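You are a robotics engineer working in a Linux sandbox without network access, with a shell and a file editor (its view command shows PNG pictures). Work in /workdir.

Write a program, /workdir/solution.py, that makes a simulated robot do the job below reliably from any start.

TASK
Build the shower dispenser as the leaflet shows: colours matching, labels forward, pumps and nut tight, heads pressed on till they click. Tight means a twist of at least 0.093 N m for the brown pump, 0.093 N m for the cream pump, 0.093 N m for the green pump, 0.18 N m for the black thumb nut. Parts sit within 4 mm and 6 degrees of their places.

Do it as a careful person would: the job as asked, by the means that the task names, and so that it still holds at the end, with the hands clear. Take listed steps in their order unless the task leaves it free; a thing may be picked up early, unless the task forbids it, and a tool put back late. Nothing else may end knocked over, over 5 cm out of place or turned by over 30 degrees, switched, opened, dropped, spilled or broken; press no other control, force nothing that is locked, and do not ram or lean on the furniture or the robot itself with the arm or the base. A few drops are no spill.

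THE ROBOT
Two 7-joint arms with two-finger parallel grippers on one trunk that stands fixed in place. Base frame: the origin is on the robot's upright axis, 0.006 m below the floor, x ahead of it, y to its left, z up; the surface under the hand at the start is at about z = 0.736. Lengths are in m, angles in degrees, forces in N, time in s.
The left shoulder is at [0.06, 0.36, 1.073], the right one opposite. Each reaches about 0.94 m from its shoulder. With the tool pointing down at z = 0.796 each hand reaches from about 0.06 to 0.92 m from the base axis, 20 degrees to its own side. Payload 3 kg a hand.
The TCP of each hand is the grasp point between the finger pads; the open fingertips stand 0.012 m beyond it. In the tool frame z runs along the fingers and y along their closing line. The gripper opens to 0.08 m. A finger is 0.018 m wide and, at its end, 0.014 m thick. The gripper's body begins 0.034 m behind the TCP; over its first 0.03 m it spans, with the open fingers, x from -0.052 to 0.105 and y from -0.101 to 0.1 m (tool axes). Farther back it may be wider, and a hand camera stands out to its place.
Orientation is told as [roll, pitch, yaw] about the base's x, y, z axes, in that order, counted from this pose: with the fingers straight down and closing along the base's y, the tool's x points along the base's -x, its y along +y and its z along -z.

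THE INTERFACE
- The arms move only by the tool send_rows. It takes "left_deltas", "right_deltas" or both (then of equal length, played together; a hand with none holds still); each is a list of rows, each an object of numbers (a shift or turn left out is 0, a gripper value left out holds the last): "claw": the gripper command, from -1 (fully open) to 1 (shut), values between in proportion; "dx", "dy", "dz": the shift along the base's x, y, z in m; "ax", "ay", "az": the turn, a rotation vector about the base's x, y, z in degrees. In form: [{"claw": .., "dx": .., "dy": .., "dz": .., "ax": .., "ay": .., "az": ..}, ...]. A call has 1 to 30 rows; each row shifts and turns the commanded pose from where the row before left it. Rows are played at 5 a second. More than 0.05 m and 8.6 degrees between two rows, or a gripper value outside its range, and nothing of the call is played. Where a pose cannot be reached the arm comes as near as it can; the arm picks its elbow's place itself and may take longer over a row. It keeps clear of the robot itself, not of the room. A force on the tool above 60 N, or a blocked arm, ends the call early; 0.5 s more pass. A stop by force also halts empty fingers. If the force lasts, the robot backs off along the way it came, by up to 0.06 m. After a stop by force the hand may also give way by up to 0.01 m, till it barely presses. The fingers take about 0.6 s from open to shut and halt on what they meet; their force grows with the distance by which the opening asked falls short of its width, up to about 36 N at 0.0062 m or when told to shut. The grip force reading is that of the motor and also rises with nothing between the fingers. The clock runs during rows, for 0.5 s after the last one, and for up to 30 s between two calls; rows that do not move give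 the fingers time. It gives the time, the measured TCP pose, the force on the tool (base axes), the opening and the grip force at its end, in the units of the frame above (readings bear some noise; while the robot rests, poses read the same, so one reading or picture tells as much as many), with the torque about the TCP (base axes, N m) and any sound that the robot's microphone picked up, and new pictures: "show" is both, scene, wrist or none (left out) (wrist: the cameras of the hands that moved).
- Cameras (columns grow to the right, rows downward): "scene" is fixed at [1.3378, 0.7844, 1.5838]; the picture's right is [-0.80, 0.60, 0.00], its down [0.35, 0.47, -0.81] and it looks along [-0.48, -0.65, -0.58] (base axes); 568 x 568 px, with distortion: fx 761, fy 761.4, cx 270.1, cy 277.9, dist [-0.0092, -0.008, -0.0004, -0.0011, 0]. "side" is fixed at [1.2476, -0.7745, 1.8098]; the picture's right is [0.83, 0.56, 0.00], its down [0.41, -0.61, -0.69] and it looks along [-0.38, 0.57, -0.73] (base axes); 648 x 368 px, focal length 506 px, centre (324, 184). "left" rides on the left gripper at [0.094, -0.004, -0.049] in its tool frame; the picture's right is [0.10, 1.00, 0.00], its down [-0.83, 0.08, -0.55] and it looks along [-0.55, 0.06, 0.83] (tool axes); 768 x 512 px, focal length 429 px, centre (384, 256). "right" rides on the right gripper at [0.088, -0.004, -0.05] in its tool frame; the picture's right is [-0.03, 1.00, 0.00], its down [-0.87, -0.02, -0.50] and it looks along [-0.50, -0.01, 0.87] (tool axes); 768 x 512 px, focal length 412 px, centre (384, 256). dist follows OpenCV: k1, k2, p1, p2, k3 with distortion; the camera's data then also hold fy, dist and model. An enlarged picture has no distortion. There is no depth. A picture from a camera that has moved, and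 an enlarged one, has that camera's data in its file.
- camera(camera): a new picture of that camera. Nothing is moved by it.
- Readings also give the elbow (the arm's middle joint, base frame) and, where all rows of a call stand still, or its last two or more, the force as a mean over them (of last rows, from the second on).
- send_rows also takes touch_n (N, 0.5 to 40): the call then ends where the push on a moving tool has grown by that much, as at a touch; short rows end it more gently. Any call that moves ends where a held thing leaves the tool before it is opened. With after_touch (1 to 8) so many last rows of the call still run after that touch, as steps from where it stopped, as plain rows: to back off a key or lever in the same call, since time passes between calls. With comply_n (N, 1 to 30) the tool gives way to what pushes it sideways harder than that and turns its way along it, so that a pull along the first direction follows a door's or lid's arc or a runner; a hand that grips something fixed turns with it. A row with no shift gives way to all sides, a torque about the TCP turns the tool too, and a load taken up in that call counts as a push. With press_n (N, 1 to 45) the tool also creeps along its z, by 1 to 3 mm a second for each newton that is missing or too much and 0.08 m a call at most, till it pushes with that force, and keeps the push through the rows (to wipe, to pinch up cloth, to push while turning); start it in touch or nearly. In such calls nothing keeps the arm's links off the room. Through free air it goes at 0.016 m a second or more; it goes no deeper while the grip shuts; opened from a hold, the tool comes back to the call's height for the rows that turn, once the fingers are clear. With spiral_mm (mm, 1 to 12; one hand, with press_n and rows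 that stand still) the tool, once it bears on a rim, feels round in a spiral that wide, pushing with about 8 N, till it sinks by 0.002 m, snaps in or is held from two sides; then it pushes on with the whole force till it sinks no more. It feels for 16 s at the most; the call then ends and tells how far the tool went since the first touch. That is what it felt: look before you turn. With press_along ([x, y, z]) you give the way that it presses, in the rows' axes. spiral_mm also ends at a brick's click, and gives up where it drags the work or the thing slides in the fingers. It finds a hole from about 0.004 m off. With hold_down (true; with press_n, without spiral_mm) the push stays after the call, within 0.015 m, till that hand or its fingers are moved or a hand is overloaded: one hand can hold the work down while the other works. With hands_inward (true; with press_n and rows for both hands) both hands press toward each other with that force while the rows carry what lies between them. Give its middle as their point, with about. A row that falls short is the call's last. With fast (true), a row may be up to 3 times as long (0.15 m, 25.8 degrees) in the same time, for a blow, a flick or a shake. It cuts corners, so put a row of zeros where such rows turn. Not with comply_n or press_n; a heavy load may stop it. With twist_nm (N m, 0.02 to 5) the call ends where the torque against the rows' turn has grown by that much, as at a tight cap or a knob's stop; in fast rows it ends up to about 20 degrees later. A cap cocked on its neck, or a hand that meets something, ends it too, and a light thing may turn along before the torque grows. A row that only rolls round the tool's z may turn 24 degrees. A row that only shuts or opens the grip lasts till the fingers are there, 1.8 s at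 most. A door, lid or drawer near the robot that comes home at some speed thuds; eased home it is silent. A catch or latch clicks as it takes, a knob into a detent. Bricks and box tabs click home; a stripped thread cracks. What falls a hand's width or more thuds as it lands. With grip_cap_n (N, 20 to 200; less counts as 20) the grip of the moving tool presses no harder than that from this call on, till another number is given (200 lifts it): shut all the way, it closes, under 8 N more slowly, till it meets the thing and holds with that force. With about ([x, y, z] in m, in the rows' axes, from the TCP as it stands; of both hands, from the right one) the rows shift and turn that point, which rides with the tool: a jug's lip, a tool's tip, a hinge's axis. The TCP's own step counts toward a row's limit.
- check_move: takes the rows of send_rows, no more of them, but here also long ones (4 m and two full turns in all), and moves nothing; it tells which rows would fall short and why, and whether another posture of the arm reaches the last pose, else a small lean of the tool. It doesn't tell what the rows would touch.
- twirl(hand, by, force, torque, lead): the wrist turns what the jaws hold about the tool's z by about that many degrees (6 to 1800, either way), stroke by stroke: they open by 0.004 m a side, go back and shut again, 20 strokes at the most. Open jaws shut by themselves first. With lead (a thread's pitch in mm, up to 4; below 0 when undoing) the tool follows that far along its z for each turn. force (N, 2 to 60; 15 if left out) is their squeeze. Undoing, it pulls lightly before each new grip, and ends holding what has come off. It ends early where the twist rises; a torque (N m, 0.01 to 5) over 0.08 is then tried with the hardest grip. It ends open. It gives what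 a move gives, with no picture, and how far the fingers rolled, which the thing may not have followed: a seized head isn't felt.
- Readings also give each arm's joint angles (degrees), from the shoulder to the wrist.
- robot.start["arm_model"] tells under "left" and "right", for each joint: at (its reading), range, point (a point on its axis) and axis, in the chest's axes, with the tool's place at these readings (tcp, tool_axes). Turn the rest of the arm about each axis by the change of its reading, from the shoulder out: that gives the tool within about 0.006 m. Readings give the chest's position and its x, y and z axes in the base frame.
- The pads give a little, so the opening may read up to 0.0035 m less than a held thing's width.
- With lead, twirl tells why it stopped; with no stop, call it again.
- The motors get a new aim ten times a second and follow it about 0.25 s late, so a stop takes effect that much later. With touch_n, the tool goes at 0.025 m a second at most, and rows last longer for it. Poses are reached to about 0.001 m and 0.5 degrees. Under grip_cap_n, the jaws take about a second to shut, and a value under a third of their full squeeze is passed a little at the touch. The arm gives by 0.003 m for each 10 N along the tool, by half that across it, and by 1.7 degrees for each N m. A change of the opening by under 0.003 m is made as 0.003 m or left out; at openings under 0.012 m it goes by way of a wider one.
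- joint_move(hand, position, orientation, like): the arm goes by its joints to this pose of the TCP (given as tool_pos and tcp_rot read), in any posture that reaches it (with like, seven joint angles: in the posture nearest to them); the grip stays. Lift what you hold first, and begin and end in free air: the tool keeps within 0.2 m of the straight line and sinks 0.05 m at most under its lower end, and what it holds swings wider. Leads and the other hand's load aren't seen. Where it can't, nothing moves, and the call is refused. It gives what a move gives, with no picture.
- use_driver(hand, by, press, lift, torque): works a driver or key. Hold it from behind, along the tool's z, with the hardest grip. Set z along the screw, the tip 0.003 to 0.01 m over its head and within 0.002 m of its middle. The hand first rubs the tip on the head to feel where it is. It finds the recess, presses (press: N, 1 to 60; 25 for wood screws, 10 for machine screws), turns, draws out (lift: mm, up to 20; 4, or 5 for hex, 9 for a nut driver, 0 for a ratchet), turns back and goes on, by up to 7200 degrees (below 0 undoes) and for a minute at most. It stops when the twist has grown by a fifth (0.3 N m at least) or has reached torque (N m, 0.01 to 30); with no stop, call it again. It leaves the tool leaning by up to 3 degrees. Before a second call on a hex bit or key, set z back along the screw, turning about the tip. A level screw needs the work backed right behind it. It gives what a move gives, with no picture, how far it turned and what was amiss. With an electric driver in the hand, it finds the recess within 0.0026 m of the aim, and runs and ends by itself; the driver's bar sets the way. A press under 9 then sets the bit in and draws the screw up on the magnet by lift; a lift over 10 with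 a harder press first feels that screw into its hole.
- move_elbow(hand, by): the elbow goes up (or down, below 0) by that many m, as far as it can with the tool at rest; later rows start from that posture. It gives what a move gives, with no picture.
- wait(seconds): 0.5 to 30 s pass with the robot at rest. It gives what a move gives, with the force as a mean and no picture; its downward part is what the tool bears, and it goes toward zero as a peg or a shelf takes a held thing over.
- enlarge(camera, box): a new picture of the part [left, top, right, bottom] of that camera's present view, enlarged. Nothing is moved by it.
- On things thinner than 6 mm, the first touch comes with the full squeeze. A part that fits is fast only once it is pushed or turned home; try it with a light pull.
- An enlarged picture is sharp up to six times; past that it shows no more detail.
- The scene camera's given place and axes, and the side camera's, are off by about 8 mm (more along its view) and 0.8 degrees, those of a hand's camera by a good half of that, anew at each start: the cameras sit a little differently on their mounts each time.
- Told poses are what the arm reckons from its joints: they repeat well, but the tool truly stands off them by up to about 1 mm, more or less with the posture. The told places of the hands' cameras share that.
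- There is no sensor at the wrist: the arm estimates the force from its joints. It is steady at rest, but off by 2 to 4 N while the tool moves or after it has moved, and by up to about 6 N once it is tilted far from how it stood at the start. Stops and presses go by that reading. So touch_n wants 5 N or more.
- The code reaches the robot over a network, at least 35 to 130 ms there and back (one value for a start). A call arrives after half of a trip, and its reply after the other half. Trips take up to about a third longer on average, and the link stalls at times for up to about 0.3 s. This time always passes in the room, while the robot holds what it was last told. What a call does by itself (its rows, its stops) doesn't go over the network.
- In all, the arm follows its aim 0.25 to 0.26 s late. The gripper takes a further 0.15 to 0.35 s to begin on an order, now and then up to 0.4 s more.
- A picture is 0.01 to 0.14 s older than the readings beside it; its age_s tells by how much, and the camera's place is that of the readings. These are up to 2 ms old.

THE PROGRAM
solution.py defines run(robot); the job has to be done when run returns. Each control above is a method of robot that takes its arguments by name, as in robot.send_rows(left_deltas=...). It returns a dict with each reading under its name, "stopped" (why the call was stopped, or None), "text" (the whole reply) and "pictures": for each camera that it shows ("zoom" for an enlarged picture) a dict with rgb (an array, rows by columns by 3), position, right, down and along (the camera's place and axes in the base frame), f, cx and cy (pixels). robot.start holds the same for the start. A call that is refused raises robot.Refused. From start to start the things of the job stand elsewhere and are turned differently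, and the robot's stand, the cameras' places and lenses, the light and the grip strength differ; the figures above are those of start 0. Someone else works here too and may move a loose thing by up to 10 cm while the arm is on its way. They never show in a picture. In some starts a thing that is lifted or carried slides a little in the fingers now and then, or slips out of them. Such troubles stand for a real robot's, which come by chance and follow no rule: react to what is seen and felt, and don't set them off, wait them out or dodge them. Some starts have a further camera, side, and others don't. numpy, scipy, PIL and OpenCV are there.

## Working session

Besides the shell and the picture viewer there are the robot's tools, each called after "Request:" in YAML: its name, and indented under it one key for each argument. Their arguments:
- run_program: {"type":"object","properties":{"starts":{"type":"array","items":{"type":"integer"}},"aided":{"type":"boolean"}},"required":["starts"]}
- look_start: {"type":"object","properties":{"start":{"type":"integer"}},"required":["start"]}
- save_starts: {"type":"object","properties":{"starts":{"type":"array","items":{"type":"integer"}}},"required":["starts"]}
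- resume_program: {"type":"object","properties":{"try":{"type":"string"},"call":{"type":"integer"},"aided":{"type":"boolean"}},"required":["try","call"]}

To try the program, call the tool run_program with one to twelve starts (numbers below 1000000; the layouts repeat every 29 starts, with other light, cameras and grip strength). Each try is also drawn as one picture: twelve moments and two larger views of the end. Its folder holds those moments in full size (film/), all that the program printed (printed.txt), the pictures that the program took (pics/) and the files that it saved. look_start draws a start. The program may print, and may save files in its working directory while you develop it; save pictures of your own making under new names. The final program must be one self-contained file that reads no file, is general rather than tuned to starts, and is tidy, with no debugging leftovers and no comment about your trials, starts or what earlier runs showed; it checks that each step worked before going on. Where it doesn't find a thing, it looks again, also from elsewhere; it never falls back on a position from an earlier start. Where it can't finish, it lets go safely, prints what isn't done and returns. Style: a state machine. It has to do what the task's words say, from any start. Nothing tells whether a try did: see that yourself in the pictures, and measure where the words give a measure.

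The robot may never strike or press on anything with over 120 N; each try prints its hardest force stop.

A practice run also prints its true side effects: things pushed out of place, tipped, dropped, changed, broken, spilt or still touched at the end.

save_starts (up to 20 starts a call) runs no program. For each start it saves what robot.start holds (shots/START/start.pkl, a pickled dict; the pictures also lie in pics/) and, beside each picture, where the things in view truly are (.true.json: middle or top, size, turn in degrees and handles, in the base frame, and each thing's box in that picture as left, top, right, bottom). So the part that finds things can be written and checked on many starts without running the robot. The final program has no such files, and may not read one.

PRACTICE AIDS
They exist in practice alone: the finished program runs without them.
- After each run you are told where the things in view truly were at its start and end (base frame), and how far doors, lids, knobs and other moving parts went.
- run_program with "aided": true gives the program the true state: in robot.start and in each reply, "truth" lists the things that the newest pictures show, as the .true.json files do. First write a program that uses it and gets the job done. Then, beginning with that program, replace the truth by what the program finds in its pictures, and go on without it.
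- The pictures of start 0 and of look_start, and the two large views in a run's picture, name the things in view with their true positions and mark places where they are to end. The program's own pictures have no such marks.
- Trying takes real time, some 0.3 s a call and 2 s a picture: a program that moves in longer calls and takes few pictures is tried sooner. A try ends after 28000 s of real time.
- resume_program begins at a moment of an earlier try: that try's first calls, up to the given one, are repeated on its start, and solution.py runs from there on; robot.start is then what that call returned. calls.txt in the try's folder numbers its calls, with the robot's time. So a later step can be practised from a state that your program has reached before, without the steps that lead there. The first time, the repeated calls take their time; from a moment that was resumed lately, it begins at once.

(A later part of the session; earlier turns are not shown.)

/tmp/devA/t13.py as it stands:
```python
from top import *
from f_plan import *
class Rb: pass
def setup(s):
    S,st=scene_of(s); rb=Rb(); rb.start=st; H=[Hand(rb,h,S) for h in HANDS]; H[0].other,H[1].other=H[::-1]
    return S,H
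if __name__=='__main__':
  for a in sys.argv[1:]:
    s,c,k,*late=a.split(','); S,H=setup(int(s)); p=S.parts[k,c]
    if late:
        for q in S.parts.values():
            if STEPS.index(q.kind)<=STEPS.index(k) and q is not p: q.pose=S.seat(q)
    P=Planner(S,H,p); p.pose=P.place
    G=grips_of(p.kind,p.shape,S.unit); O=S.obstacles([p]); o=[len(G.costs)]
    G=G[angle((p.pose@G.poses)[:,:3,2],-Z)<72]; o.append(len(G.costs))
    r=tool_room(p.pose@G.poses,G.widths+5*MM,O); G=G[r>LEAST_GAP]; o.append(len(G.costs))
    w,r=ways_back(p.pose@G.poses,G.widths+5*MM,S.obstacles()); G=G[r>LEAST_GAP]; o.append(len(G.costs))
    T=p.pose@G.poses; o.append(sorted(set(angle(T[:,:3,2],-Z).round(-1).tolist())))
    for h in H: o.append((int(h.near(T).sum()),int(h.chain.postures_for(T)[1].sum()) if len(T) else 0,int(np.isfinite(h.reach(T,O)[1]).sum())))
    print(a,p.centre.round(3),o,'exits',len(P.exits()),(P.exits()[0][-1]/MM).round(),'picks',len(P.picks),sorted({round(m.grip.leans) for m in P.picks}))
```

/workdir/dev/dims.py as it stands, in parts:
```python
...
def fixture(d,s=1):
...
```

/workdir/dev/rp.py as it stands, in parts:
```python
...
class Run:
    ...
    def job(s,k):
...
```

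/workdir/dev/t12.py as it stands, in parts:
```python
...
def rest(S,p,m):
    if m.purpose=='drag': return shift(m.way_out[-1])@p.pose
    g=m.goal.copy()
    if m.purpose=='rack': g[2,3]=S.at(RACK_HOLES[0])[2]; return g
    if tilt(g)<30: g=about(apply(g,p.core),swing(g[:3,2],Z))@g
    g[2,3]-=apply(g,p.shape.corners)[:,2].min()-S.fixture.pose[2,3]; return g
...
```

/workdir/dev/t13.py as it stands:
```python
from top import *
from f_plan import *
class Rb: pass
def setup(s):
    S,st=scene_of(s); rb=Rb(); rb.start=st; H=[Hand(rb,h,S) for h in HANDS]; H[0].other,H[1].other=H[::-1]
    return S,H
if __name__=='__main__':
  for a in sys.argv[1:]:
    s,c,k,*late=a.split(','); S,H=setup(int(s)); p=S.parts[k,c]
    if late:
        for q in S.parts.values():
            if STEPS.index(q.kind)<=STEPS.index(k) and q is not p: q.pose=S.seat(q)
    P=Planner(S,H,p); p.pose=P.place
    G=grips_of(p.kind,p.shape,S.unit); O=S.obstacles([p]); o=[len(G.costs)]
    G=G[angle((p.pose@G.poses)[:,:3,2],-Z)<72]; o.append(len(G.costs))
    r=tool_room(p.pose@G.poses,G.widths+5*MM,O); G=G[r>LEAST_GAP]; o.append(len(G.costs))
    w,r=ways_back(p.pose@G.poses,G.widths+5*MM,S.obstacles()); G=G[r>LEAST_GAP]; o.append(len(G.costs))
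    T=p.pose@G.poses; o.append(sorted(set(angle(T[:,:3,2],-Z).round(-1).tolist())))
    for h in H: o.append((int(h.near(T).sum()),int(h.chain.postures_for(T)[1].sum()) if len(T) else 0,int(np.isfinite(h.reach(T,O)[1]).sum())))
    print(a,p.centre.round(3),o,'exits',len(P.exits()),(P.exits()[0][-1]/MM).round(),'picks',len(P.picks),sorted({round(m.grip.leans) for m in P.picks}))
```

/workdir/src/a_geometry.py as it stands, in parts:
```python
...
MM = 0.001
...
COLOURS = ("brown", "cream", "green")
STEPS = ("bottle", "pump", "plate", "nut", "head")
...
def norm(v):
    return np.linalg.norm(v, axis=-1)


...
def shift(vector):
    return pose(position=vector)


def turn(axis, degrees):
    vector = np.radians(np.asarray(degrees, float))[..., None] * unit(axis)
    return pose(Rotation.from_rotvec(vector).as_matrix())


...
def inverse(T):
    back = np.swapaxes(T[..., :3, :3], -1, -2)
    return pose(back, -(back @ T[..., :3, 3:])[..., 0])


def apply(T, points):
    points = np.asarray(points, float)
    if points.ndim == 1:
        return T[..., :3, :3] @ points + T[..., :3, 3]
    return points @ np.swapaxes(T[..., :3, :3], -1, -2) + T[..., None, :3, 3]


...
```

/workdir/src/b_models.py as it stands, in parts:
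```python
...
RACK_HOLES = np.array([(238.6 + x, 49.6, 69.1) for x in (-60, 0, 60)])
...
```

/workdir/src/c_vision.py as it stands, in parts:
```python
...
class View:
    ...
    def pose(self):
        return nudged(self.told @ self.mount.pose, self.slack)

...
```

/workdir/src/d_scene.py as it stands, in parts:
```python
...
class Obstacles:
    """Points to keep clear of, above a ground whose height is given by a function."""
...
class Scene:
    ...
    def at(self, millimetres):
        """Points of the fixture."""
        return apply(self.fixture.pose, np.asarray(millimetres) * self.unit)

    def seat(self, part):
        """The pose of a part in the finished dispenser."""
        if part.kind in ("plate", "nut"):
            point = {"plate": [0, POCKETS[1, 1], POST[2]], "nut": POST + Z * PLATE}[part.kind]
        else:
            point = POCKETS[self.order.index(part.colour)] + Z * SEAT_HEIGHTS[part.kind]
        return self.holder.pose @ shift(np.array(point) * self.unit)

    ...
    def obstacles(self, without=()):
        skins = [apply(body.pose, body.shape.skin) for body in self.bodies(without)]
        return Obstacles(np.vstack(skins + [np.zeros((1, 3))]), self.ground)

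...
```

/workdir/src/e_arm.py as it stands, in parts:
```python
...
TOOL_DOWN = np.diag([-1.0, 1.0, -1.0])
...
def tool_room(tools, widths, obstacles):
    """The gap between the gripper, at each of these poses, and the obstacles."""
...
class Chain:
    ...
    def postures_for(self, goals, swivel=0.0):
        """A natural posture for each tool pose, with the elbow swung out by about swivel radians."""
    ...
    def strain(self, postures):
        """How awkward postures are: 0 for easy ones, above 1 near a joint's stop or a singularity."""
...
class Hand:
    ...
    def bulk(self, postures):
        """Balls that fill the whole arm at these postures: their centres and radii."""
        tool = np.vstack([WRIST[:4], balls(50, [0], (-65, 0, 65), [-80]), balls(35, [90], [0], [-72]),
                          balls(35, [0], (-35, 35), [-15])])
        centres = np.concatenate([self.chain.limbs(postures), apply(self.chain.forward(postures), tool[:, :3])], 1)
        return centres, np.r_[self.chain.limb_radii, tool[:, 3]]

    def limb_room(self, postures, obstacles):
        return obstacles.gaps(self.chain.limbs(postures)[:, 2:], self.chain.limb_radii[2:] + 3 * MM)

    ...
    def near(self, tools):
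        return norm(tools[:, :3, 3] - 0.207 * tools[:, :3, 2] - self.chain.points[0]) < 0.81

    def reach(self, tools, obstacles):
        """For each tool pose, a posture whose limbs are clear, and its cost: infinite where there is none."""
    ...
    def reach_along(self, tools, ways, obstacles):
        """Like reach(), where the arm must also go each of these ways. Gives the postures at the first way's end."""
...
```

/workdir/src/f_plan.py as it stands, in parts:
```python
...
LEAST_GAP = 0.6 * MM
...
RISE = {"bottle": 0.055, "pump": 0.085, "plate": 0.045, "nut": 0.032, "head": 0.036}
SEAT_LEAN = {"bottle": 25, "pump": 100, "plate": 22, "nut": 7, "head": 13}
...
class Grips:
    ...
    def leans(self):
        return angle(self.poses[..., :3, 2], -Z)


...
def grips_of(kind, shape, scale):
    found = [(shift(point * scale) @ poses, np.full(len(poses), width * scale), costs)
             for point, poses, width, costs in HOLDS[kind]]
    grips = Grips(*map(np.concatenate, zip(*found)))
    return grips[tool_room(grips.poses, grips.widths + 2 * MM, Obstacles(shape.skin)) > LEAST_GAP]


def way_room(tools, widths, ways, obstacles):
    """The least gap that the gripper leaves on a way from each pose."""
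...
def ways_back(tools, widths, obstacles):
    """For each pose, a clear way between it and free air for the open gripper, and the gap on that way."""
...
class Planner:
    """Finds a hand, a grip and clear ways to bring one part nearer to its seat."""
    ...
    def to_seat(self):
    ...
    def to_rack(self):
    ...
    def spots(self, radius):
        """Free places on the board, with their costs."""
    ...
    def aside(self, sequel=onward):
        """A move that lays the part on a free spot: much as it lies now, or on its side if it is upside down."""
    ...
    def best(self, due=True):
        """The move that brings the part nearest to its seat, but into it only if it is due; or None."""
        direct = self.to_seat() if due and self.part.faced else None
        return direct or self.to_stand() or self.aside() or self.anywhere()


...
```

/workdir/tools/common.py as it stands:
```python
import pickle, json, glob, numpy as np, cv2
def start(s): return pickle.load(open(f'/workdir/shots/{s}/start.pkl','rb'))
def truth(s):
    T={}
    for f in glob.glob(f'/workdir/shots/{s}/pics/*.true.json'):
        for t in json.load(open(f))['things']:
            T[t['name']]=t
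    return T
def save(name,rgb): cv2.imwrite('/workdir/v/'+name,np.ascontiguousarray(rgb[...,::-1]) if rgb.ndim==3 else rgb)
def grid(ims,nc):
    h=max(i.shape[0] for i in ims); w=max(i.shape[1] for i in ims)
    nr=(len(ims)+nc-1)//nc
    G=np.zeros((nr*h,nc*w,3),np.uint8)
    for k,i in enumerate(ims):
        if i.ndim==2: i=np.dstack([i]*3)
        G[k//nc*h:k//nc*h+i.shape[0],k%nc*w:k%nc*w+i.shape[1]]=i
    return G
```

```bash
cd /workdir/dev; export OPENBLAS_NUM_THREADS=1; cat > t39.py <<'E'
from rp import *
R=Run('027_start1')
for k in (142,148):
    j=R.job(k)
    for h in j.hands: print(k,h.name,h.pose[:3,3].round(3),h.pose[:3,2].round(2),np.degrees(h.posture).round(),h.parked)
print(np.degrees(h.chain.low).round(),np.degrees(h.chain.high).round())
E
python t39.py; grep -n "no way\|Refus" ../runs/02*/log.txt | cut -c1-200
```

```text
142 left [ 0.398 -0.337  0.923] [ 0.58 -0.13 -0.8 ] [  77.   42.  -12.   86.  -38.   37. -164.] False
142 right [ 0.391 -0.593  1.193] [-0. -0. -1.] [-35. -28.  -0. 129.  -0.  79. -35.] True
148 left [ 0.404 -0.35   0.953] [ 0.46 -0.09 -0.88] [  72.   44.   -6.   77.  -26.   47. -181.] False
148 right [ 0.39  -0.594  1.193] [-0.  0. -1.] [-35. -28.  -0. 129.   0.  79. -35.] True
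[-164.  -99. -164.    6. -164.  -33. -209.] [164.  99. 164. 174. 164. 179. 119.]
../runs/025_start0/log.txt:214:Trouble: it found no way there; nothing moved
../runs/025_start0/log.txt:219:Trouble: it found no way there; nothing moved
../runs/025_start0/log.txt:224:Trouble: it found no way there; nothing moved
../runs/025_start0/log.txt:254:Trouble: it found no way there; nothing moved
../runs/027_start1/log.txt:362:Trouble: it found no way there; nothing moved
../runs/027_start1/log.txt:372:Trouble: it found no way there; nothing moved
```

```bash
cd /workdir/dev; export OPENBLAS_NUM_THREADS=1; cat > t39.py <<'E'
from rp import *
R=Run('027_start1')
def gap(h):
    (mine, radii), (theirs, others) = h.bulk(h.posture), h.other.bulk(h.other.posture)
    b=norm(mine[0][:, None] - theirs[0]) - radii[:, None] - others
    return b.min().round(3),np.unravel_index(b.argmin(),b.shape),len(radii)
for k in (142,148):
    j=R.job(k); print(gap(j.hands[0]))
for s in range(4):
    R=Run('027_start%d'%s); g=[gap(R.job(k).hands[0])[0] for k in range(1,len(R.snaps))]; print(s,np.sort(g)[:12])
E
python t39.py
```

```text
(0.088, (16, 0), 31)
(0.063, (16, 0), 31)
0 [0.24  0.24  0.24  0.24  0.287 0.287 0.287 0.287 0.305 0.306 0.306 0.312]
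1 [0.063 0.063 0.063 0.088 0.088 0.088 0.238 0.238 0.303 0.305 0.305 0.306]
2 [0.272 0.277 0.278 0.278 0.284 0.284 0.284 0.288 0.302 0.302 0.302 0.313]
3 [0.295 0.296 0.296 0.296 0.301 0.302 0.311 0.34  0.34  0.34  0.358 0.358]
```

```bash
cd /workdir/tools; cat ed.py; cat lg.py; cat /tmp/o1 /tmp/o2; grep -n "twirl" ../runs/027_start*/log.txt | cut -c1-420 | head -30
```

```text
def sub(f,*pairs):
    p='/workdir/src/'+f+'.py' if '/' not in f else f; s=open(p).read()
    for a,b in zip(pairs[::2],pairs[1::2]):
        assert s.count(a)==1,(s.count(a),a); s=s.replace(a,b)
    open(p,'w').write(s)
def between(f,a,b,new):
    """replace from marker a up to (not including) marker b"""
    p='/workdir/src/'+f+'.py'; s=open(p).read(); assert s.count(a)==1,(s.count(a),a)
    i=s.index(a); j=s.index(b,i+1) if b else len(s); open(p,'w').write(s[:i]+new+s[j:])
# compact view of a run's log: lg.py RUN [from [to]] ; -v shows calls
import sys,glob,re
a=[x for x in sys.argv[1:] if x[0]!='-']; L=open(sorted(glob.glob(f'/workdir/runs/*{a[0]}'))[-1]+'/log.txt').read().splitlines()
lo,hi=(int(a[1]) if len(a)>1 else 1),(int(a[2]) if len(a)>2 else 9999); k=0; cur=''; out=[]; q='-q' in sys.argv
for l in L:
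    m=re.match(r'\[(\d+)\] (\w+) (.*) t=(\d+)',l)
    if m: k=int(m[1]); cur=f'{k} {m[2][:5]} {m[3][:1]}{m[3].split()[-1][:2] if m[3] else ""}'; st=m[2]; pecks=0; continue
    if not lo<=k<=hi: continue
    if l.startswith('   #'):
        pecks+='touch_n: 6' in l
        if '-v' in sys.argv or re.search('heard|left the tool|60 N|blocked',l) and not(st=='PRESS' and 'click' in l and q): out.append(f'{k} '+re.sub(r'send_ | Tz \S+|\| $','',l.strip())[:170])
    elif l.startswith('    ='):
        t=re.sub(r' cpu [0-9]$|True |holder err.*?\] \S+' if '-h' not in sys.argv else ' cpu [0-9]$','',l[5:]).strip(); t=re.sub(r'\s+',' ',t)
        if st=='INSERT': t+=f' pecks {pecks}'
        if t and not(q and st not in('PLAN','INSERT','TIGHTEN','PUSH','SEARCH') and 'LOST' not in t): out.append(cur+' '+t)
    else: out.append(f'{k} '+l[:170])
print('\n'.join(out))
../runs/027_start0/log.txt:257:   #242 r twirl  {by: 971.6265753565721, force: 20, torque: 0.18, lead: 3.0} z 0.8470 F [0.5, -0.3, 1.9] Tz 0.0 w 45.8 g 0.1 STOP the twist at the wrist rose to the torque asked for | fingers rolled: 612.0 strokes: 6
../runs/027_start0/log.txt:351:   #330 l twirl  {by: 1031.6436589848909, force: 20, torque: 0.18, lead: 3.0} z 0.8464 F [0.1, -0.4, 0.5] Tz -0.03 w 45.2 g 0.1 STOP the twist at the wrist rose to the torque asked for | fingers rolled: 617.0 strokes: 6
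../runs/027_start0/log.txt:457:   #423 l twirl  {by: 983.649158582087, force: 20, torque: 0.18, lead: 3.0} z 0.8462 F [-0.2, -1.0, 0.5] Tz -0.05 w 46.0 g 0.0 STOP the twist at the wrist rose to the torque asked for | fingers rolled: 633.0 strokes: 6
../runs/027_start0/log.txt:561:   #533 r twirl  {by: 1800.0, force: 20, torque: 0.33, lead: 1.0} z 0.8707 F [0.0, -0.3, 0.6] Tz -0.13 w 36.2 g 0.0  | fingers rolled: 1060.0 strokes: 7
../runs/027_start0/log.txt:562:   #534 r twirl  {by: 1800.0, force: 20, torque: 0.33, lead: 1.0} z 0.8689 F [-0.7, 0.2, -0.6] Tz -0.23 w 36.8 g 0.0  | fingers rolled: 900.0 strokes: 6
../runs/027_start0/log.txt:563:   #535 r twirl  {by: 1621.6132808232237, force: 20, torque: 0.33, lead: 1.0} z 0.8679 F [0.1, -0.7, 0.7] Tz -0.37 w 36.2 g 0.1 STOP the twist at the wrist rose to the torque asked for | fingers rolled: 325.0 strokes: 4
../runs/027_start1/log.txt:281:   #249 l twirl  {by: 1305.7164739673042, force: 20, torque: 0.18, lead: 3.0} z 0.8471 F [0.7, -0.2, -0.9] Tz 0.03 w 45.4 g 0.0 STOP the twist at the wrist rose to the torque asked for | hardest press of base, trunk or arm so far: 67 N stops so far: 2 fingers rolled: 753.0 strokes: 7
../runs/027_start1/log.txt:348:   #309 l twirl  {by: 1233.7053557168986, force: 20, torque: 0.18, lead: 3.0} z 0.8763 F [0.0, 0.3, -0.7] Tz 0.03 w 79.9 g 0.0 STOP touch | hardest press of base, trunk or arm so far: 67 N stops so far: 2 fingers rolled: 520.0 strokes: 4
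../runs/027_start2/log.txt:151:   #146 l twirl  {by: 1166.7781172080513, force: 20, torque: 0.18, lead: 3.0} z 0.8454 F [0.7, 1.8, 0.9] Tz 0.05 w 47.2 g 0.1 STOP the twist at the wrist rose to the torque asked for | fingers rolled: 797.0 strokes: 7
../runs/027_start2/log.txt:192:   #186 l twirl  {by: 1010.7862496821094, force: 20, torque: 0.18, lead: 3.0} z 0.8448 F [2.2, 1.6, 0.1] Tz 0.01 w 47.5 g 0.0 STOP the twist at the wrist rose to the torque asked for | fingers rolled: 787.0 strokes: 7
../runs/027_start2/log.txt:602:   #561 l twirl  {by: 1142.7968187728309, force: 20, torque: 0.18, lead: 3.0} z 0.8449 F [1.9, 1.9, 1.8] Tz -0.02 w 47.5 g 0.1 STOP the twist at the wrist rose to the torque asked for | fingers rolled: 788.0 strokes: 7
../runs/027_start2/log.txt:694:   #661 l twirl  {by: 1800.0, force: 20, torque: 0.33, lead: 1.0} z 0.8704 F [2.5, 1.4, 0.6] Tz -0.08 w 38.4 g 0.1  | fingers rolled: 1070.0 strokes: 7
../runs/027_start2/log.txt:695:   #662 l twirl  {by: 1800.0, force: 20, torque: 0.33, lead: 1.0} z 0.8683 F [0.9, 1.1, 1.0] Tz 0.08 w 37.9 g 0.2  | fingers rolled: 900.0 strokes: 6
../runs/027_start2/log.txt:696:   #663 l twirl  {by: 1367.7787995588615, force: 20, torque: 0.33, lead: 1.0} z 0.8678 F [2.2, 1.2, 0.1] Tz 0.02 w 37.2 g 0.0 STOP the twist at the wrist rose to the torque asked for | fingers rolled: 274.0 strokes: 4
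../runs/027_start3/log.txt:454:   #357 r twirl  {by: 1078.401518054146, force: 20, torque: 0.18, lead: 3.0} z 0.8395 F [-1.5, 0.0, -0.4] Tz -0.03 w 49.0 g 0.1 STOP the twist at the wrist rose to the torque asked for | fingers rolled: 813.0 strokes: 7
../runs/027_start3/log.txt:524:   #430 r twirl  {by: 1246.4190703314257, force: 20, torque: 0.18, lead: 3.0} z 0.8406 F [-1.3, 1.4, -0.9] Tz 0.16 w 48.3 g 0.1 STOP the twist at the wrist rose to the torque asked for | fingers rolled: 814.0 strokes: 7
```

```bash
cd /workdir/dev; cat mv.py; for s in 0 1 2 3; do echo == $s; python mv.py 027_start$s | cut -c1-200; done; cat /tmp/o1 /tmp/o2; cat ../runs/027_start0/printed.txt | cut -c1-600
```

```text
# when did furniture move?
from rp import *
R=Run(sys.argv[1]); last={}
for sh in R.shots:
    for n,t in sh['truth'].items():
        if any(w in n for w in('holder','board','leaflet','basket')):
            v=np.r_[np.array(t['centre'])*1000,t['yaw']]
            if n in last and np.abs(v-last[n]).max()>1.5: print(sh['k'],R.snaps[sh['k']][0],n.split()[-1],(v-last[n]).round(0),end=' | '); last[n]=v
            last.setdefault(n,v)
print()
== 0
134 inspect holder [ 0.  0.  0. -5.] | 155 inspect leaflet [-14.  -4.   0.  -2.] | 155 inspect leaflet [-3. -1.  0. -1.] | 
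== 1
70 approach leaflet [-14.  -1.   9.   0.] | 74 inspect leaflet [ 3.  2. -9.  3.] | 89 inspect leaflet [-3.  1.  0.  1.] | 136 inspect holder [  3. -12.   0.   3.] | 150 search leaflet [5. 0. 0. 1.] | 
== 2
70 inspect holder [ -1.   3.   0. -10.] | 125 inspect holder [ 0.  0.  0. -2.] | 160 inspect holder [-2.  0.  0.  1.] | 
== 3
15 inspect leaflet [2. 0. 0. 0.] | 224 inspect holder [-9. -1.  0. -8.] | 
Trouble: the left arm finds no clear way
Trouble: the left arm finds no clear way
The dispenser is built.
END t=1489 real 1611
```

```bash
cd /workdir/runs; grep -l "twist" 01*/printed.txt 02[0-3]*/printed.txt; grep -h "twist\|twirl" 01*/printed.txt 02[0-3]*/printed.txt | cut -c1-260 | head -50; cat /tmp/o1 /tmp/o2
```

```text
(no output)
```

```bash
cd /workdir/runs; ls; grep -l "twirl" */*.txt | head -30; ps aux | grep t12 | head; cat /tmp/o1 /tmp/o2 /tmp/plan_all.txt
```

```text
003_start20
004_start0
005_start0
006_start0
007_start0
008_start0
008_start1
008_start10
008_start11
008_start2
008_start3
008_start4
008_start5
008_start6
008_start7
008_start8
008_start9
009_start12
009_start13
009_start14
009_start15
009_start16
009_start17
009_start18
009_start19
009_start20
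009_start21
009_start22
009_start23
010_start24
010_start25
010_start26
010_start27
010_start28
011_start28
012_start28
013_start28
014_start28
015_start28
016_start28
017_start28
018_start28
019_start28
020_start28
021_start28
022_start28
023_start28
024_start0
024_start2
025_start0
025_start2
026_start2
027_start0
027_start1
027_start2
027_start3
012_start28/calls.txt
012_start28/log.txt
013_start28/calls.txt
013_start28/log.txt
014_start28/calls.txt
015_start28/calls.txt
016_start28/calls.txt
017_start28/calls.txt
018_start28/calls.txt
018_start28/log.txt
019_start28/calls.txt
019_start28/log.txt
020_start28/calls.txt
020_start28/log.txt
021_start28/calls.txt
022_start28/calls.txt
023_start28/calls.txt
023_start28/log.txt
025_start2/calls.txt
025_start2/log.txt
027_start0/calls.txt
027_start0/log.txt
027_start1/calls.txt
027_start1/log.txt
027_start2/calls.txt
027_start2/log.txt
027_start3/calls.txt
027_start3/log.txt
agent     6898  0.0  0.1   5392  4124 ?        S    17:33   0:00 /bin/bash ../tools/par.sh t12.py 0 1 2 3 4 5 6 7 8 9 10 11 12 13 14 15 16 17 18 19 20 21 22 23 24 25 26 27 28
agent     7051  0.0  0.0   4320  2652 ?        S    17:34   0:00 grep t12
15 74s cbo:Rr60/1.7 bbo:Rr80/2.5 cpu:Lk90/3.1 bpu:Lr120/5.3 bpu:Lk100/3.2 ghe:Lr30/3.5
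```

```bash
cd /workdir/runs; grep -h "twirl\|twist" 01[2389]_start28/log.txt 02[03]_start28/log.txt | cut -c1-250 | head -30; sleep 540; cat /tmp/o1 /tmp/o2
```

```text
   #154 r twirl  {by: 900, force: 20, torque: 0.13, lead: 3} z 0.8596 F [0.1, 1.3, -0.3] Tz 0.18 w 0.0 g 0.0 STOP the grip shut on nothing | fingers rolled: 115.0 strokes: 2
twirl brown pump err [73.1 91.3 84. ] yaw -94.6 tilt 18.0 86 true origin [-141.5   56.    24.7]
   #156 r twirl  {by: 900, force: 20, torque: 0.13, lead: 3} z 0.8596 F [0.1, 1.5, -0.3] Tz 0.19 w 0.0 g 0.0 STOP the jaws are shut, and hold nothing | fingers rolled: 0.0 strokes: 0
twirl brown pump err [73.1 91.3 84. ] yaw -94.6 tilt 18.0 86 true origin [-141.5   56.    24.7]
   #158 l twirl  {by: 360, force: 20, torque: 0.13, lead: 3} z 0.8517 F [1.1, -1.0, 0.4] Tz -0.03 w 44.8 g 0.0  | fingers rolled: 360.0 strokes: 4
twirl brown pump err [-0.2  2.7  8.6] yaw -76.8 tilt 0.3 0 true origin [-63.1 -11.3  91.7]
   #163 l twirl  {by: 360, force: 20, torque: 0.13, lead: 3} z 0.8495 F [0.2, 0.2, -0.1] Tz -0.11 w 44.7 g 0.2  | fingers rolled: 360.0 strokes: 4
twirl brown pump err [0.2 1.9 9.4] yaw -78.2 tilt 0.6 0 true origin [-62.  -11.4  88.7]
   #168 l twirl  {by: 360, force: 20, torque: 0.13, lead: 3} z 0.8493 F [0.4, 0.5, -1.1] Tz -0.04 w 44.5 g 0.0 STOP the twist at the wrist rose to the torque asked for | fingers rolled: 192.0 strokes: 4
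twirl brown pump err [-1.1  2.4 10.3] yaw 153.8 tilt 0.9 0 true origin [-62.  -11.4  87.7]
   #294 l twirl  {by: 720, force: 20, torque: 0.26, lead: 1.5} z 0.8753 F [-0.7, 1.3, -0.5] Tz 0.03 w 0.0 g 0.0 STOP the grip shut on nothing | fingers rolled: 370.0 strokes: 3
twirl black nut err [-12.5   1.1  15.9] yaw -177.8 tilt 2.0 4 true origin [ -0.2  18.4 107.3]
   #286 l twirl  {by: 540, force: 20, torque: 0.26, lead: 1.5} z 0.8715 F [0.7, 0.8, -0.4] Tz -0.04 w 35.6 g 0.0  | fingers rolled: 540.0 strokes: 5
twirl black nut err [ 0.9 -2.4  7.3] yaw -97.5 tilt 0.8 4 true origin [  2.3  33.6 108.3]
   #288 l twirl  {by: 540, force: 20, torque: 0.26, lead: 1.5} z 0.8719 F [1.5, 0.7, 1.0] Tz -0.11 w 34.7 g 0.2  | fingers rolled: 540.0 strokes: 5
twirl black nut err [1.1 1.8 7.7] yaw 82.8 tilt 0.9 4 true origin [ -1.8  33.7 108.3]
   #290 l twirl  {by: 540, force: 20, torque: 0.26, lead: 1.5} z 0.8712 F [-0.6, 0.8, 1.3] Tz -0.09 w 34.7 g 0.0  | fingers rolled: 540.0 strokes: 5
twirl black nut err [ 0.6 -3.5  7. ] yaw -97.7 tilt 1.1 4 true origin [  3.3  33.6 108.3]
   #292 l twirl  {by: 540, force: 20, torque: 0.26, lead: 1.5} z 0.8717 F [-1.4, 0.6, -2.8] Tz -0.02 w 34.7 g 0.1  | fingers rolled: 540.0 strokes: 5
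twirl black nut err [1.3 2.8 7.5] yaw 82.2 tilt 1.8 4 true origin [ -2.8  34.8 108.3]
   #294 l twirl  {by: 540, force: 20, torque: 0.26, lead: 1.5} z 0.8719 F [1.2, 1.1, 1.4] Tz 0.03 w 34.7 g 0.1  | fingers rolled: 540.0 strokes: 5
twirl black nut err [ 1.  -3.8  7.7] yaw -98.5 tilt 1.3 4 true origin [  4.3  34.6 108.3]
   #296 l twirl  {by: 540, force: 20, torque: 0.26, lead: 1.5} z 0.8721 F [1.3, 0.2, 0.9] Tz -0.06 w 34.5 g 0.1  | fingers rolled: 540.0 strokes: 5
twirl black nut err [1.2 0.9 7.9] yaw 82.5 tilt 1.6 4 true origin [ -0.8  34.7 108.3]
   #298 l twirl  {by: 540, force: 20, torque: 0.26, lead: 1.5} z 0.8716 F [1.5, 1.1, -1.2] Tz -0.08 w 34.7 g 0.1  | fingers rolled: 540.0 strokes: 5
twirl black nut err [ 1.  -2.2  7.4] yaw -97.9 tilt 1.6 4 true origin [  1.3  34.6 108.3]
   #300 l twirl  {by: 540, force: 20, torque: 0.26, lead: 1.5} z 0.8721 F [0.5, 0.5, 0.7] Tz -0.02 w 34.7 g 0.1  | fingers rolled: 540.0 strokes: 5
twirl black nut err [1.8 2.7 7.9] yaw 82.9 tilt 1.6 4 true origin [ -2.8  34.8 108.3]
   #302 l twirl  {by: 540, force: 20, torque: 0.26, lead: 1.5} z 0.8716 F [-0.5, -0.3, 1.0] Tz -0.07 w 34.7 g 0.1  | fingers rolled: 540.0 strokes: 5
twirl black nut err [ 0.8 -3.8  7.4] yaw -97.9 tilt 1.6 4 true origin [  4.3  33.5 108.3]
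0 99s !gbo:Rr0/1.4(12s) !spl:Rr20/4.4 cbo:Rr110/1.4 cbo:Rr50/2.1 bpu:Lk80/5.1 cpu:Rr110/1.7 cpu:R50/4.5 gpu:Lr110/8.3 bnu:Lr20/4.8 ghe:Lr20/4.2
1 103s !ghe:Rr10/1.2(10s) !spl:RDRAG34/2.4 !cpu:LDRAG75/1.0 bpu:Lr100/3.3 gpu:Lk90/5.8 spl:Rr15/2.9 bnu:Lr10/2.8 che:Lr10/2.6
2 66s cpu:L50/3.0 bpu:Lk70/3.2 ghe:Lr0/3.0
3 88s !bpu:RDRAG78/4.2 !ghe:RDRAG19/1.5 !ghe:Rr20/1.6 cpu:R100/3.9 bpu:Rk90/5.4 gpu:Rk50/4.3
4 148s !che:Lr20/2.4 !spl:RDRAG19/1.5 bbo:Rr100/4.0 bbo:Lr60/4.4 gpu:L70/4.0 bpu:Lr80/1.6 bpu:LDRAG90/0.3(10s) bpu:LDRAG90/0.4(11s) bpu:LDRAG90/0.1(10s) bpu:LDRAG90/0.4(11s) bpu:FAIL(12,182)(10s) cpu:Lk70/5.0 ghe:Lr150/2.8 ghe:Lr140/2.4 ghe:Lr80/4.9
5 84s !bpu:Lk70/2.1 !cpu:Lr90/2.2 !che:FAIL(12,0) cbo:Lr90/3.9 ghe:Rr0/0.9 bhe:Rr20/1.2
15 74s cbo:Rr60/1.7 bbo:Rr80/2.5 cpu:Lk90/3.1 bpu:Lr120/5.3 bpu:Lk100/3.2 ghe:Lr30/3.5
16 94s !che:Rr10/1.5(10s) !bnu:Rr30/2.8(12s) cpu:Rk90/7.7 bpu:R100/5.0 gpu:L60/3.2 bhe:Rr30/2.3 ghe:Rr20/3.4
17 75s gpu:Rr90/3.9 bnu:Lr20/3.7 bhe:Rr5/2.8
18 87s !ghe:Lr10/1.5(10s) cpu:Lk90/2.3 gpu:Lr100/4.7 gpu:L90/3.4 bpu:Lr90/5.9 bpu:Lk80/2.0
19 67s !cpu:Rk90/5.8 cbo:Lr110/1.5 cbo:Lr80/2.9 bpu:Rr90/4.1 ghe:Rr10/1.1
20 79s !ghe:Rr10/2.7 bbo:Rr100/2.5 bbo:Rr70/2.8 bpu:Lk70/1.9 gpu:Lk70/2.6 cpu:Lk100/3.3 bnu:Lr10/3.2 bhe:Rr0/2.5 che:Lr50/5.2
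21 94s !bnu:Rr35/4.0(12s) bpu:Rr90/4.4 cpu:Rr90/3.3 cpu:R50/4.2 gpu:Rr90/4.2 gpu:R50/3.1 bhe:Lr10/4.4 che:Rr30/2.4
```

```bash
sleep 570; tail -n +7 /tmp/o1; tail -n +8 /tmp/o2
```

```text
6 85s !che:Rr0/1.8 !bnu:FAIL(12,0)(10s) gpu:R40/4.4 cpu:Rr90/2.1 bpu:Rr90/4.0 bhe:Lr5/7.3
7 293s !che:Lr20/3.4(14s) !ghe:Rr10/2.8 !spl:RDRAG21/1.7 bpu:R80/3.7 cpu:Rr90/2.6 cpu:Rk70/1.9 gpu:Lr100/6.7 gpu:Lk100/3.3 bnu:Lr10/3.7 bhe:LDRAG0/0.2(39s) bhe:LDRAG0/0.4(29s) bhe:LDRAG0/0.3(28s) bhe:LDRAG0/0.4(28s) bhe:LDRAG0/0.3(27s) bhe:FAIL(12,86)(29s)
8 59s cpu:L80/3.5 gpu:R80/4.6 ghe:Rr20/1.4 bhe:Rr20/3.0
9 77s !cpu:Rk90/5.5 !bhe:Rr30/2.9 bpu:R100/4.7 bnu:Lr10/2.8
22 80s !bhe:Rr0/1.4 bbo:Rr80/3.4 bpu:Lk90/2.3 cpu:Lk90/6.0 gpu:Lk60/2.4 bnu:Lr35/8.4 che:Lr20/4.4
23 68s cbo:Lr80/2.1 bpu:R80/3.7 gpu:Rr100/3.0 cpu:Rk90/5.9
24 88s !bhe:Lr0/2.0 gpu:Lk100/3.1 bpu:Lk90/4.8 cpu:Lk90/9.6 spl:Rr5/3.0
25 65s bbo:Lr110/2.5 bbo:Rr80/2.8 bpu:R80/3.7 gpu:Rk90/5.2 cpu:Rr90/4.6 cpu:R80/3.9
26 68s !bnu:Rr35/2.8 bpu:R90/3.5 gpu:Rr100/2.7 cpu:Rk80/3.4 ghe:Rr5/2.6 bhe:Rr0/3.0
27 47s cpu:Lk90/5.9 ghe:Lr25/4.3
28 85s !cpu:Lk90/4.9 !spl:RDRAG27/0.8 bpu:Lr100/4.2 bpu:R100/5.2 gpu:Lk90/5.6 spl:Rr25/4.3 che:Lr10/2.6 ghe:Lr20/2.9 bhe:Lr0/5.2
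```

```bash
sleep 200; tail -n 3 /tmp/o1; tail -n 1 /tmp/o2; cd /workdir/dev; python top.py 1 3 4 5 6 8
```

```text
10 109s !ghe:Rr0/1.3 !cpu:Lk90/2.5 !che:Lr50/6.5 !spl:RDRAG0/0.4 gpu:Rr100/1.0 bpu:Rk70/4.6
11 74s bpu:L50/3.0 cpu:Rr100/2.2 cpu:Rk80/2.3 spl:RDRAG2/0.3 ghe:Lr20/3.0 che:Rr10/1.5 bhe:Rr10/3.0
12 69s cpu:Lk70/2.6 bpu:Lk70/2.0 gpu:Lr100/5.1 spl:Rr25/1.9 bnu:Lr10/2.3 bhe:Lr20/4.3 che:Lr20/4.5
28 85s !cpu:Lk90/4.9 !spl:RDRAG27/0.8 bpu:Lr100/4.2 bpu:R100/5.2 gpu:Lk90/5.6 spl:Rr25/4.3 che:Lr10/2.6 ghe:Lr20/2.9 bhe:Lr0/5.2
```

View /workdir/v/a.png

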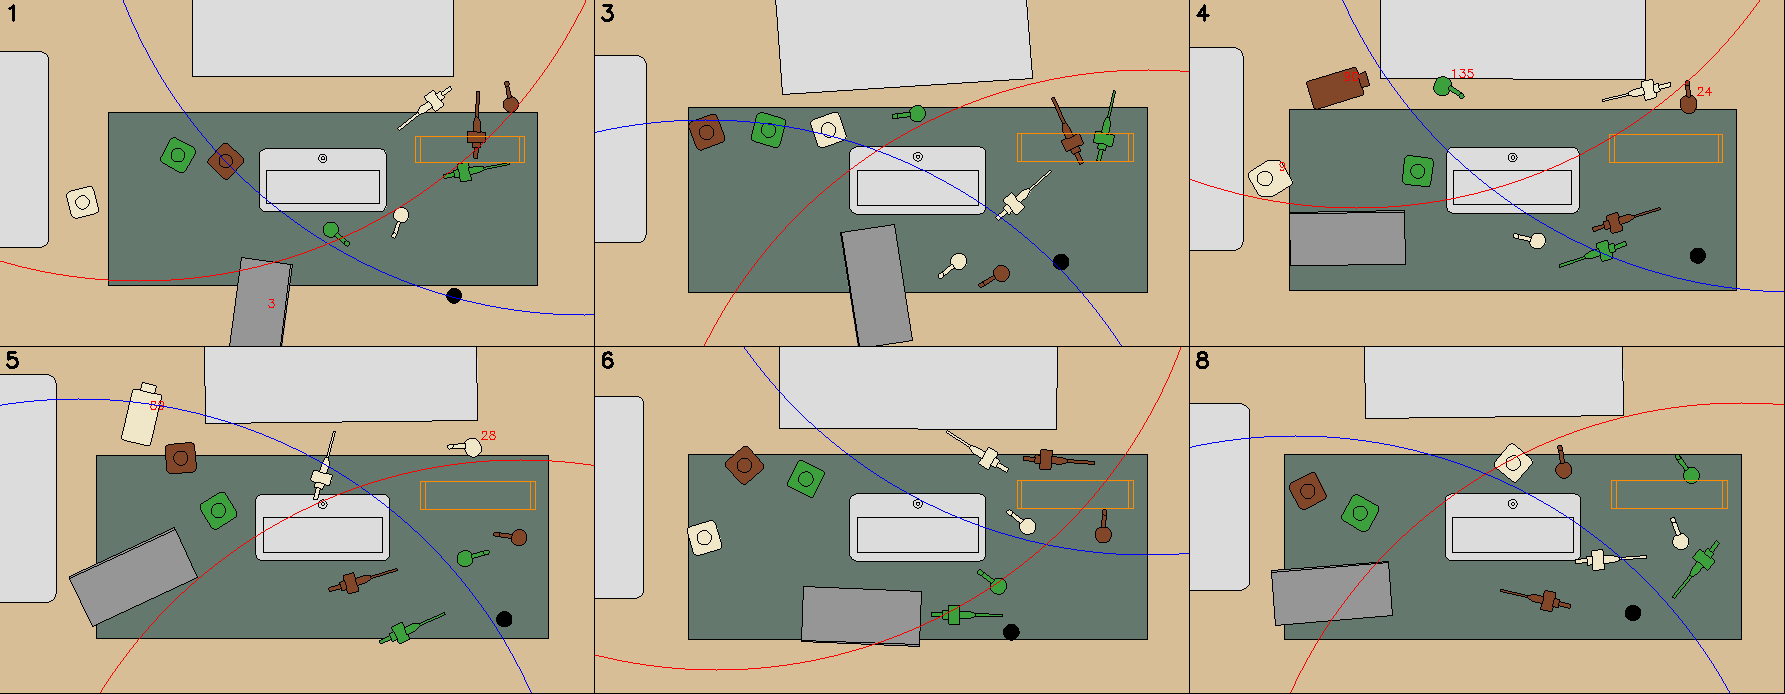

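```bash
cd /workdir/dev; export OPENBLAS_NUM_THREADS=1; cat > t40.py <<'E'
# can each seat be reached with an upright tool?
from t13 import *
for s in map(int,sys.argv[1:]):
    S,H=setup(s); O=Obstacles(apply(S.furniture[2].pose,S.furniture[2].shape.skin),S.ground); o=[]
    for kind,c,h in [('pump',c,19) for c in COLOURS]+[('nut','black',14.5)]:
        pt=S.seat(S.parts[kind,c])[:3,3]+h*MM*Z; T=shift(pt)@turn(Z,[0,90,180,270])@pose(TOOL_DOWN); best=[]
        for hand in H:
            b=(-1,9)
            for sw in np.arange(-1.8,1.9,0.3):
                q,ok=hand.chain.postures_for(T,sw); st=hand.chain.strain(q); r=hand.limb_room(q,O)
                for k in np.flatnonzero(ok&(st<3)): b=max(b,(round(r[k]/MM),-round(st[k],1)))
            best.append((b,hand.name[0],round(norm(T[0,:3,3]+0.207*Z-hand.chain.points[0]),3),round(hand.reach(T,O)[1].min(),1)))
        o.append('%s/%s %s %s c%s'%(*max(best)[0],*max(best)[1:]))
    print(s,*o,sep=' | ')
E
python t40.py $(seq 0 28); tail -n 2 /tmp/o1
```

```text
0 | 25/-0.1 r 0.721 c0.1 | 25/-0.1 r 0.74 c0.1 | 25/-0.1 r 0.764 c0.1 | 25/-0.0 r 0.696 c0.0
1 | 25/-0.0 r 0.69 c0.0 | 25/-0.1 r 0.713 c0.1 | 25/-0.0 l 0.695 c0.0 | 25/-0.0 r 0.67 c0.0
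2 | 25/-0.0 r 0.668 c0.0 | 25/-0.0 r 0.701 c0.0 | 25/-0.0 l 0.674 c0.0 | 25/-0.0 r 0.661 c0.0
3 | 25/-0.1 r 0.75 c0.1 | 25/-0.1 r 0.714 c0.1 | 25/-0.0 r 0.682 c0.0 | 25/-0.1 r 0.757 c0.1
4 | 25/-0.2 r 0.789 c0.2 | 25/-0.1 l 0.778 c0.1 | 25/-0.1 l 0.742 c0.1 | 25/-0.1 r 0.761 c0.1
5 | 25/-0.0 l 0.668 c0.0 | 25/-0.1 r 0.75 c0.1 | 25/-0.1 r 0.724 c0.1 | 25/-0.1 l 0.744 c0.1
6 | 25/-0.0 r 0.636 c0.0 | 25/-0.0 r 0.666 c0.0 | 25/-0.0 r 0.7 c0.0 | 25/-0.0 r 0.622 c0.0
7 | 25/-0.1 r 0.709 c0.1 | 25/-0.1 r 0.72 c0.1 | 25/-0.1 r 0.735 c0.1 | 25/-0.0 r 0.674 c0.0
8 | 25/-0.0 l 0.7 c0.0 | 25/-0.0 r 0.693 c0.0 | 25/-0.0 r 0.661 c0.0 | 25/-0.1 r 0.736 c0.1
9 | 25/-0.0 r 0.64 c0.0 | 25/-0.0 r 0.656 c0.0 | 25/-0.0 r 0.678 c0.0 | 25/-0.0 r 0.61 c0.0
10 | 25/-0.0 r 0.652 c0.0 | 25/-0.0 r 0.683 c0.0 | 25/-0.1 r 0.718 c0.1 | 25/-0.0 r 0.641 c0.0
11 | 25/-0.0 r 0.696 c0.0 | 25/-0.1 r 0.71 c0.1 | 25/-0.1 r 0.73 c0.1 | 25/-0.0 r 0.662 c0.0
12 | 25/-0.0 r 0.672 c0.0 | 25/-0.1 r 0.703 c0.1 | 25/-0.1 r 0.738 c0.1 | 25/-0.0 r 0.664 c0.0
13 | 25/-0.0 r 0.679 c0.0 | 25/-0.1 r 0.707 c0.1 | 25/-0.1 r 0.739 c0.1 | 25/-0.0 r 0.667 c0.0
14 | 25/-0.0 r 0.699 c0.0 | 25/-0.1 r 0.732 c0.1 | 25/-0.1 r 0.77 c0.1 | 25/-0.0 r 0.691 c0.0
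15 | 25/-0.0 r 0.648 c0.0 | 25/-0.0 r 0.671 c0.0 | 25/-0.0 r 0.698 c0.0 | 25/-0.0 r 0.627 c0.0
16 | 25/-0.0 r 0.573 c0.0 | 25/-0.0 r 0.595 c0.0 | 25/-0.0 r 0.622 c0.0 | 25/-0.0 r 0.553 c0.0
17 | 25/-0.0 r 0.628 c0.0 | 25/-0.0 r 0.645 c0.0 | 25/-0.0 r 0.667 c0.0 | 25/-0.0 r 0.599 c0.0
18 | 25/-0.1 r 0.713 c0.1 | 25/-0.1 r 0.741 c0.1 | 25/-0.0 l 0.684 c0.0 | 25/-0.0 r 0.696 c0.0
19 | 25/-0.0 l 0.662 c0.0 | 25/-0.0 l 0.684 c0.0 | 25/-0.0 r 0.69 c0.0 | 25/-0.1 r 0.766 c0.1
20 | 25/-0.0 r 0.663 c0.0 | 25/-0.0 r 0.682 c0.0 | 25/-0.1 r 0.706 c0.1 | 25/-0.0 r 0.638 c0.0
21 | 25/-0.0 r 0.627 c0.0 | 25/-0.0 r 0.656 c0.0 | 25/-0.0 r 0.691 c0.0 | 25/-0.0 r 0.613 c0.0
22 | 25/-0.0 r 0.671 c0.0 | 25/-0.1 r 0.703 c0.1 | 25/-0.1 r 0.74 c0.1 | 25/-0.0 r 0.665 c0.0
23 | 25/-0.0 l 0.692 c0.0 | 25/-0.1 r 0.75 c0.1 | 25/-0.1 r 0.712 c0.1 | 25/-0.1 l 0.755 c0.1
24 | 25/-0.1 l 0.757 c0.1 | 25/-0.1 l 0.72 c0.1 | 25/-0.0 l 0.687 c0.0 | 25/-0.0 l 0.683 c0.0
25 | 25/-0.0 l 0.7 c0.0 | 25/-0.1 r 0.706 c0.1 | 25/-0.0 r 0.68 c0.0 | 25/-0.1 r 0.75 c0.1
26 | 25/-0.0 r 0.594 c0.0 | 25/-0.0 r 0.609 c0.0 | 25/-0.0 r 0.63 c0.0 | 25/-0.0 r 0.565 c0.0
27 | 25/-0.0 r 0.683 c0.0 | 25/-0.1 r 0.708 c0.1 | 25/-0.0 l 0.695 c0.0 | 25/-0.0 r 0.663 c0.0
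28 | 25/-0.0 r 0.678 c0.0 | 25/-0.1 r 0.703 c0.1 | 25/-0.0 l 0.698 c0.0 | 25/-0.0 r 0.662 c0.0
11 74s bpu:L50/3.0 cpu:Rr100/2.2 cpu:Rk80/2.3 spl:RDRAG2/0.3 ghe:Lr20/3.0 che:Rr10/1.5 bhe:Rr10/3.0
12 69s cpu:Lk70/2.6 bpu:Lk70/2.0 gpu:Lr100/5.1 spl:Rr25/1.9 bnu:Lr10/2.3 bhe:Lr20/4.3 che:Lr20/4.5
```

```bash
cd /workdir/dev; export OPENBLAS_NUM_THREADS=1; cat > t41.py <<'E'
# which grips can seat a part (all earlier and same-step parts seated)?
from t13 import *
for a in sys.argv[1:]:
    s,c,k=a.split(','); S,H=setup(int(s)); p=S.parts[k,c]
    for q in S.parts.values():
        if STEPS.index(q.kind)<=STEPS.index(k) and q is not p: q.pose=S.seat(q)
    G=grips_of(p.kind,p.shape,S.unit); O=S.obstacles([p]); G=G[(G.costs<=0.5)&(G.leans<=SEAT_LEAN[k])]
    if k=='head': G=G[np.abs(G.poses[:,1,1])<=0.3]
    T=shift(Z*7*MM*(k=='pump'))@S.seat(p)@G.poses; r=tool_room(T,G.widths+8*MM,O); print(a,S.seat(p)[:3,3].round(3),len(T),(r>LEAST_GAP).sum(),(r.max()/MM).round(1)); G,T=G[r>LEAST_GAP],T[r>LEAST_GAP]
    w,r=ways_back(T,G.widths+8*MM,O); r=np.minimum(r,way_room(T,G.widths,np.array([RISE[k]*Z]),O)); print((r>LEAST_GAP).sum()); G,T,w=G[r>LEAST_GAP],T[r>LEAST_GAP],w[r>LEAST_GAP]
    for h in H:
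        c0=h.reach(T,O)[1]; c=h.reach_along(T,[np.array([RISE[k]*Z]),w],O)[1]; print(h.name,h.near(T).sum(),np.isfinite(c0).sum(),np.isfinite(c).sum(),c.min(initial=99).round(2),sorted(set(G.leans[np.isfinite(c)].round().tolist())))
    P=Planner(S,H,p); print('spots',[(apply(inverse(S.fixture.pose),x)[:2].round(2).tolist(),c.round(1)) for x,c in P.spots(0.03)])
E
python t41.py 4,brown,pump 7,brown,head; python top.py 4 7
```

```text
4,brown,pump [ 0.777 -0.031  0.828] 1368 740 8.3
740
left 175 118 118 0.06 [10.0, 20.0, 30.0, 40.0, 50.0]
right 422 356 349 0.05 [0.0, 10.0, 20.0, 30.0, 40.0, 50.0, 60.0, 70.0, 80.0, 90.0, 100.0]
spots [([0.21, -0.06], np.float64(0.6)), ([0.29, -0.04], np.float64(1.0)), ([0.16, -0.03], np.float64(1.7)), ([0.18, -0.11], np.float64(2.0)), ([0.24, -0.11], np.float64(2.2)), ([0.24, -0.01], np.float64(2.7)), ([0.12, -0.11], np.float64(3.4))]
7,brown,head [ 0.733 -0.138  0.85 ] 108 108 13.1
108
left 12 0 0 99.0 []
right 108 108 108 0.04 [0.0, 10.0]
spots [([0.18, -0.06], np.float64(2.1)), ([0.24, -0.09], np.float64(2.5)), ([0.28, -0.04], np.float64(2.9)), ([-0.19, 0.07], np.float64(2.9)), ([0.3, -0.1], np.float64(3.0)), ([0.14, -0.01], np.float64(3.1)), ([0.17, -0.12], np.float64(3.3))]
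```

View /workdir/v/a.png

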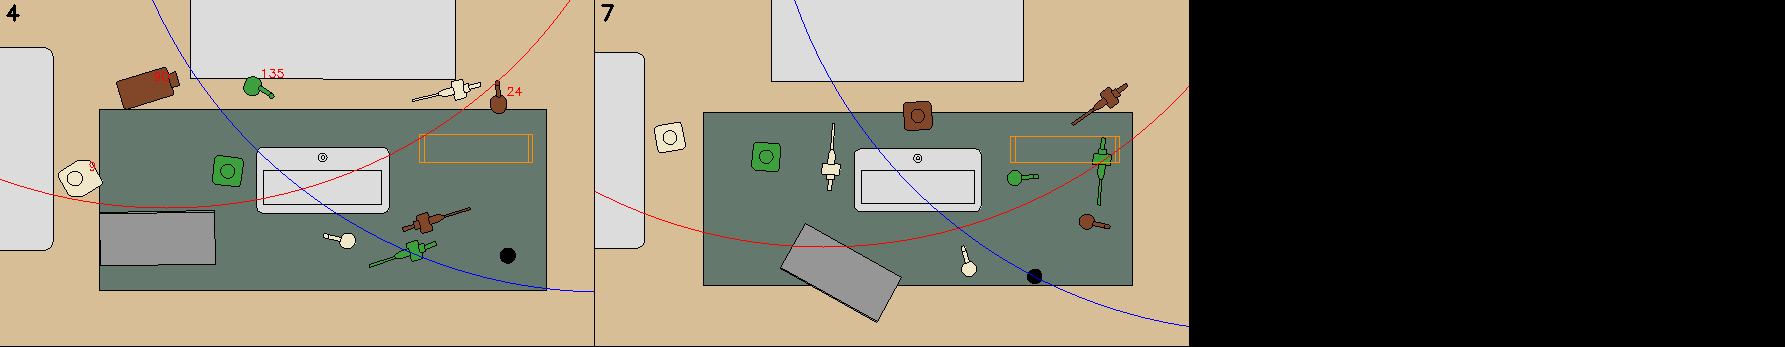

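```bash
cd /workdir/dev; export OPENBLAS_NUM_THREADS=1; tail -n 2 /tmp/o1; cat > t42.py <<'E'
from t13 import *
def d(m): return m and (m.purpose,m.hand.name,round(m.cost,1),round(m.grip.leans),(m.grip.poses[:3,3]/MM).round(0))
S,H=setup(4); p=S.parts['pump','brown']
for q in S.parts.values():
    if q.kind=='bottle' or q.name=='green pump': q.pose=S.seat(q)
for x in S.at(RACK_HOLES):
    P=Planner(S,H,p,shift(x)); print(len(P.picks),sorted({(m.hand.name[0],round(m.grip.leans)) for m in P.picks}),d(P.to_seat()))
P=Planner(S,H,p); print(len(P.picks),sorted({(m.hand.name[0],round(m.grip.leans)) for m in P.picks}),d(P.to_seat()),d(P.to_rack()))
m=P.aside(); print(d(m),m.goal.round(2))
from t12 import rest
p.pose=rest(S,p,m); print(p.pose.round(2))
P=Planner(S,H,p); print(len(P.picks),sorted({(m.hand.name[0],round(m.grip.leans)) for m in P.picks}),d(P.to_seat()),d(P.to_rack()))
E
python t42.py
```

```text
13 100s !bhe:Rr20/1.5 !ghe:Rr10/3.1 bpu:Lk90/5.1 cpu:Rr90/3.3 cpu:Rk60/2.0 bnu:Lr20/4.0
14 77s !spl:RDRAG42/2.5 cpu:Lk70/2.9 bnu:Lr20/2.3 ghe:Lr10/4.6
35 [('l', 0)] None
36 [('l', 0)] None
36 [('l', 0)] None
89 [('l', 80), ('l', 90), ('l', 100), ('l', 110), ('l', 120), ('l', 130)] None NoneTraceback (most recent call last):
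  File "/workdir/dev/t42.py", line 9, in <module>
    m=P.aside(); print(d(m),m.goal.round(2))
                            ^^^^^^
AttributeError: 'NoneType' object has no attribute 'goal'
```

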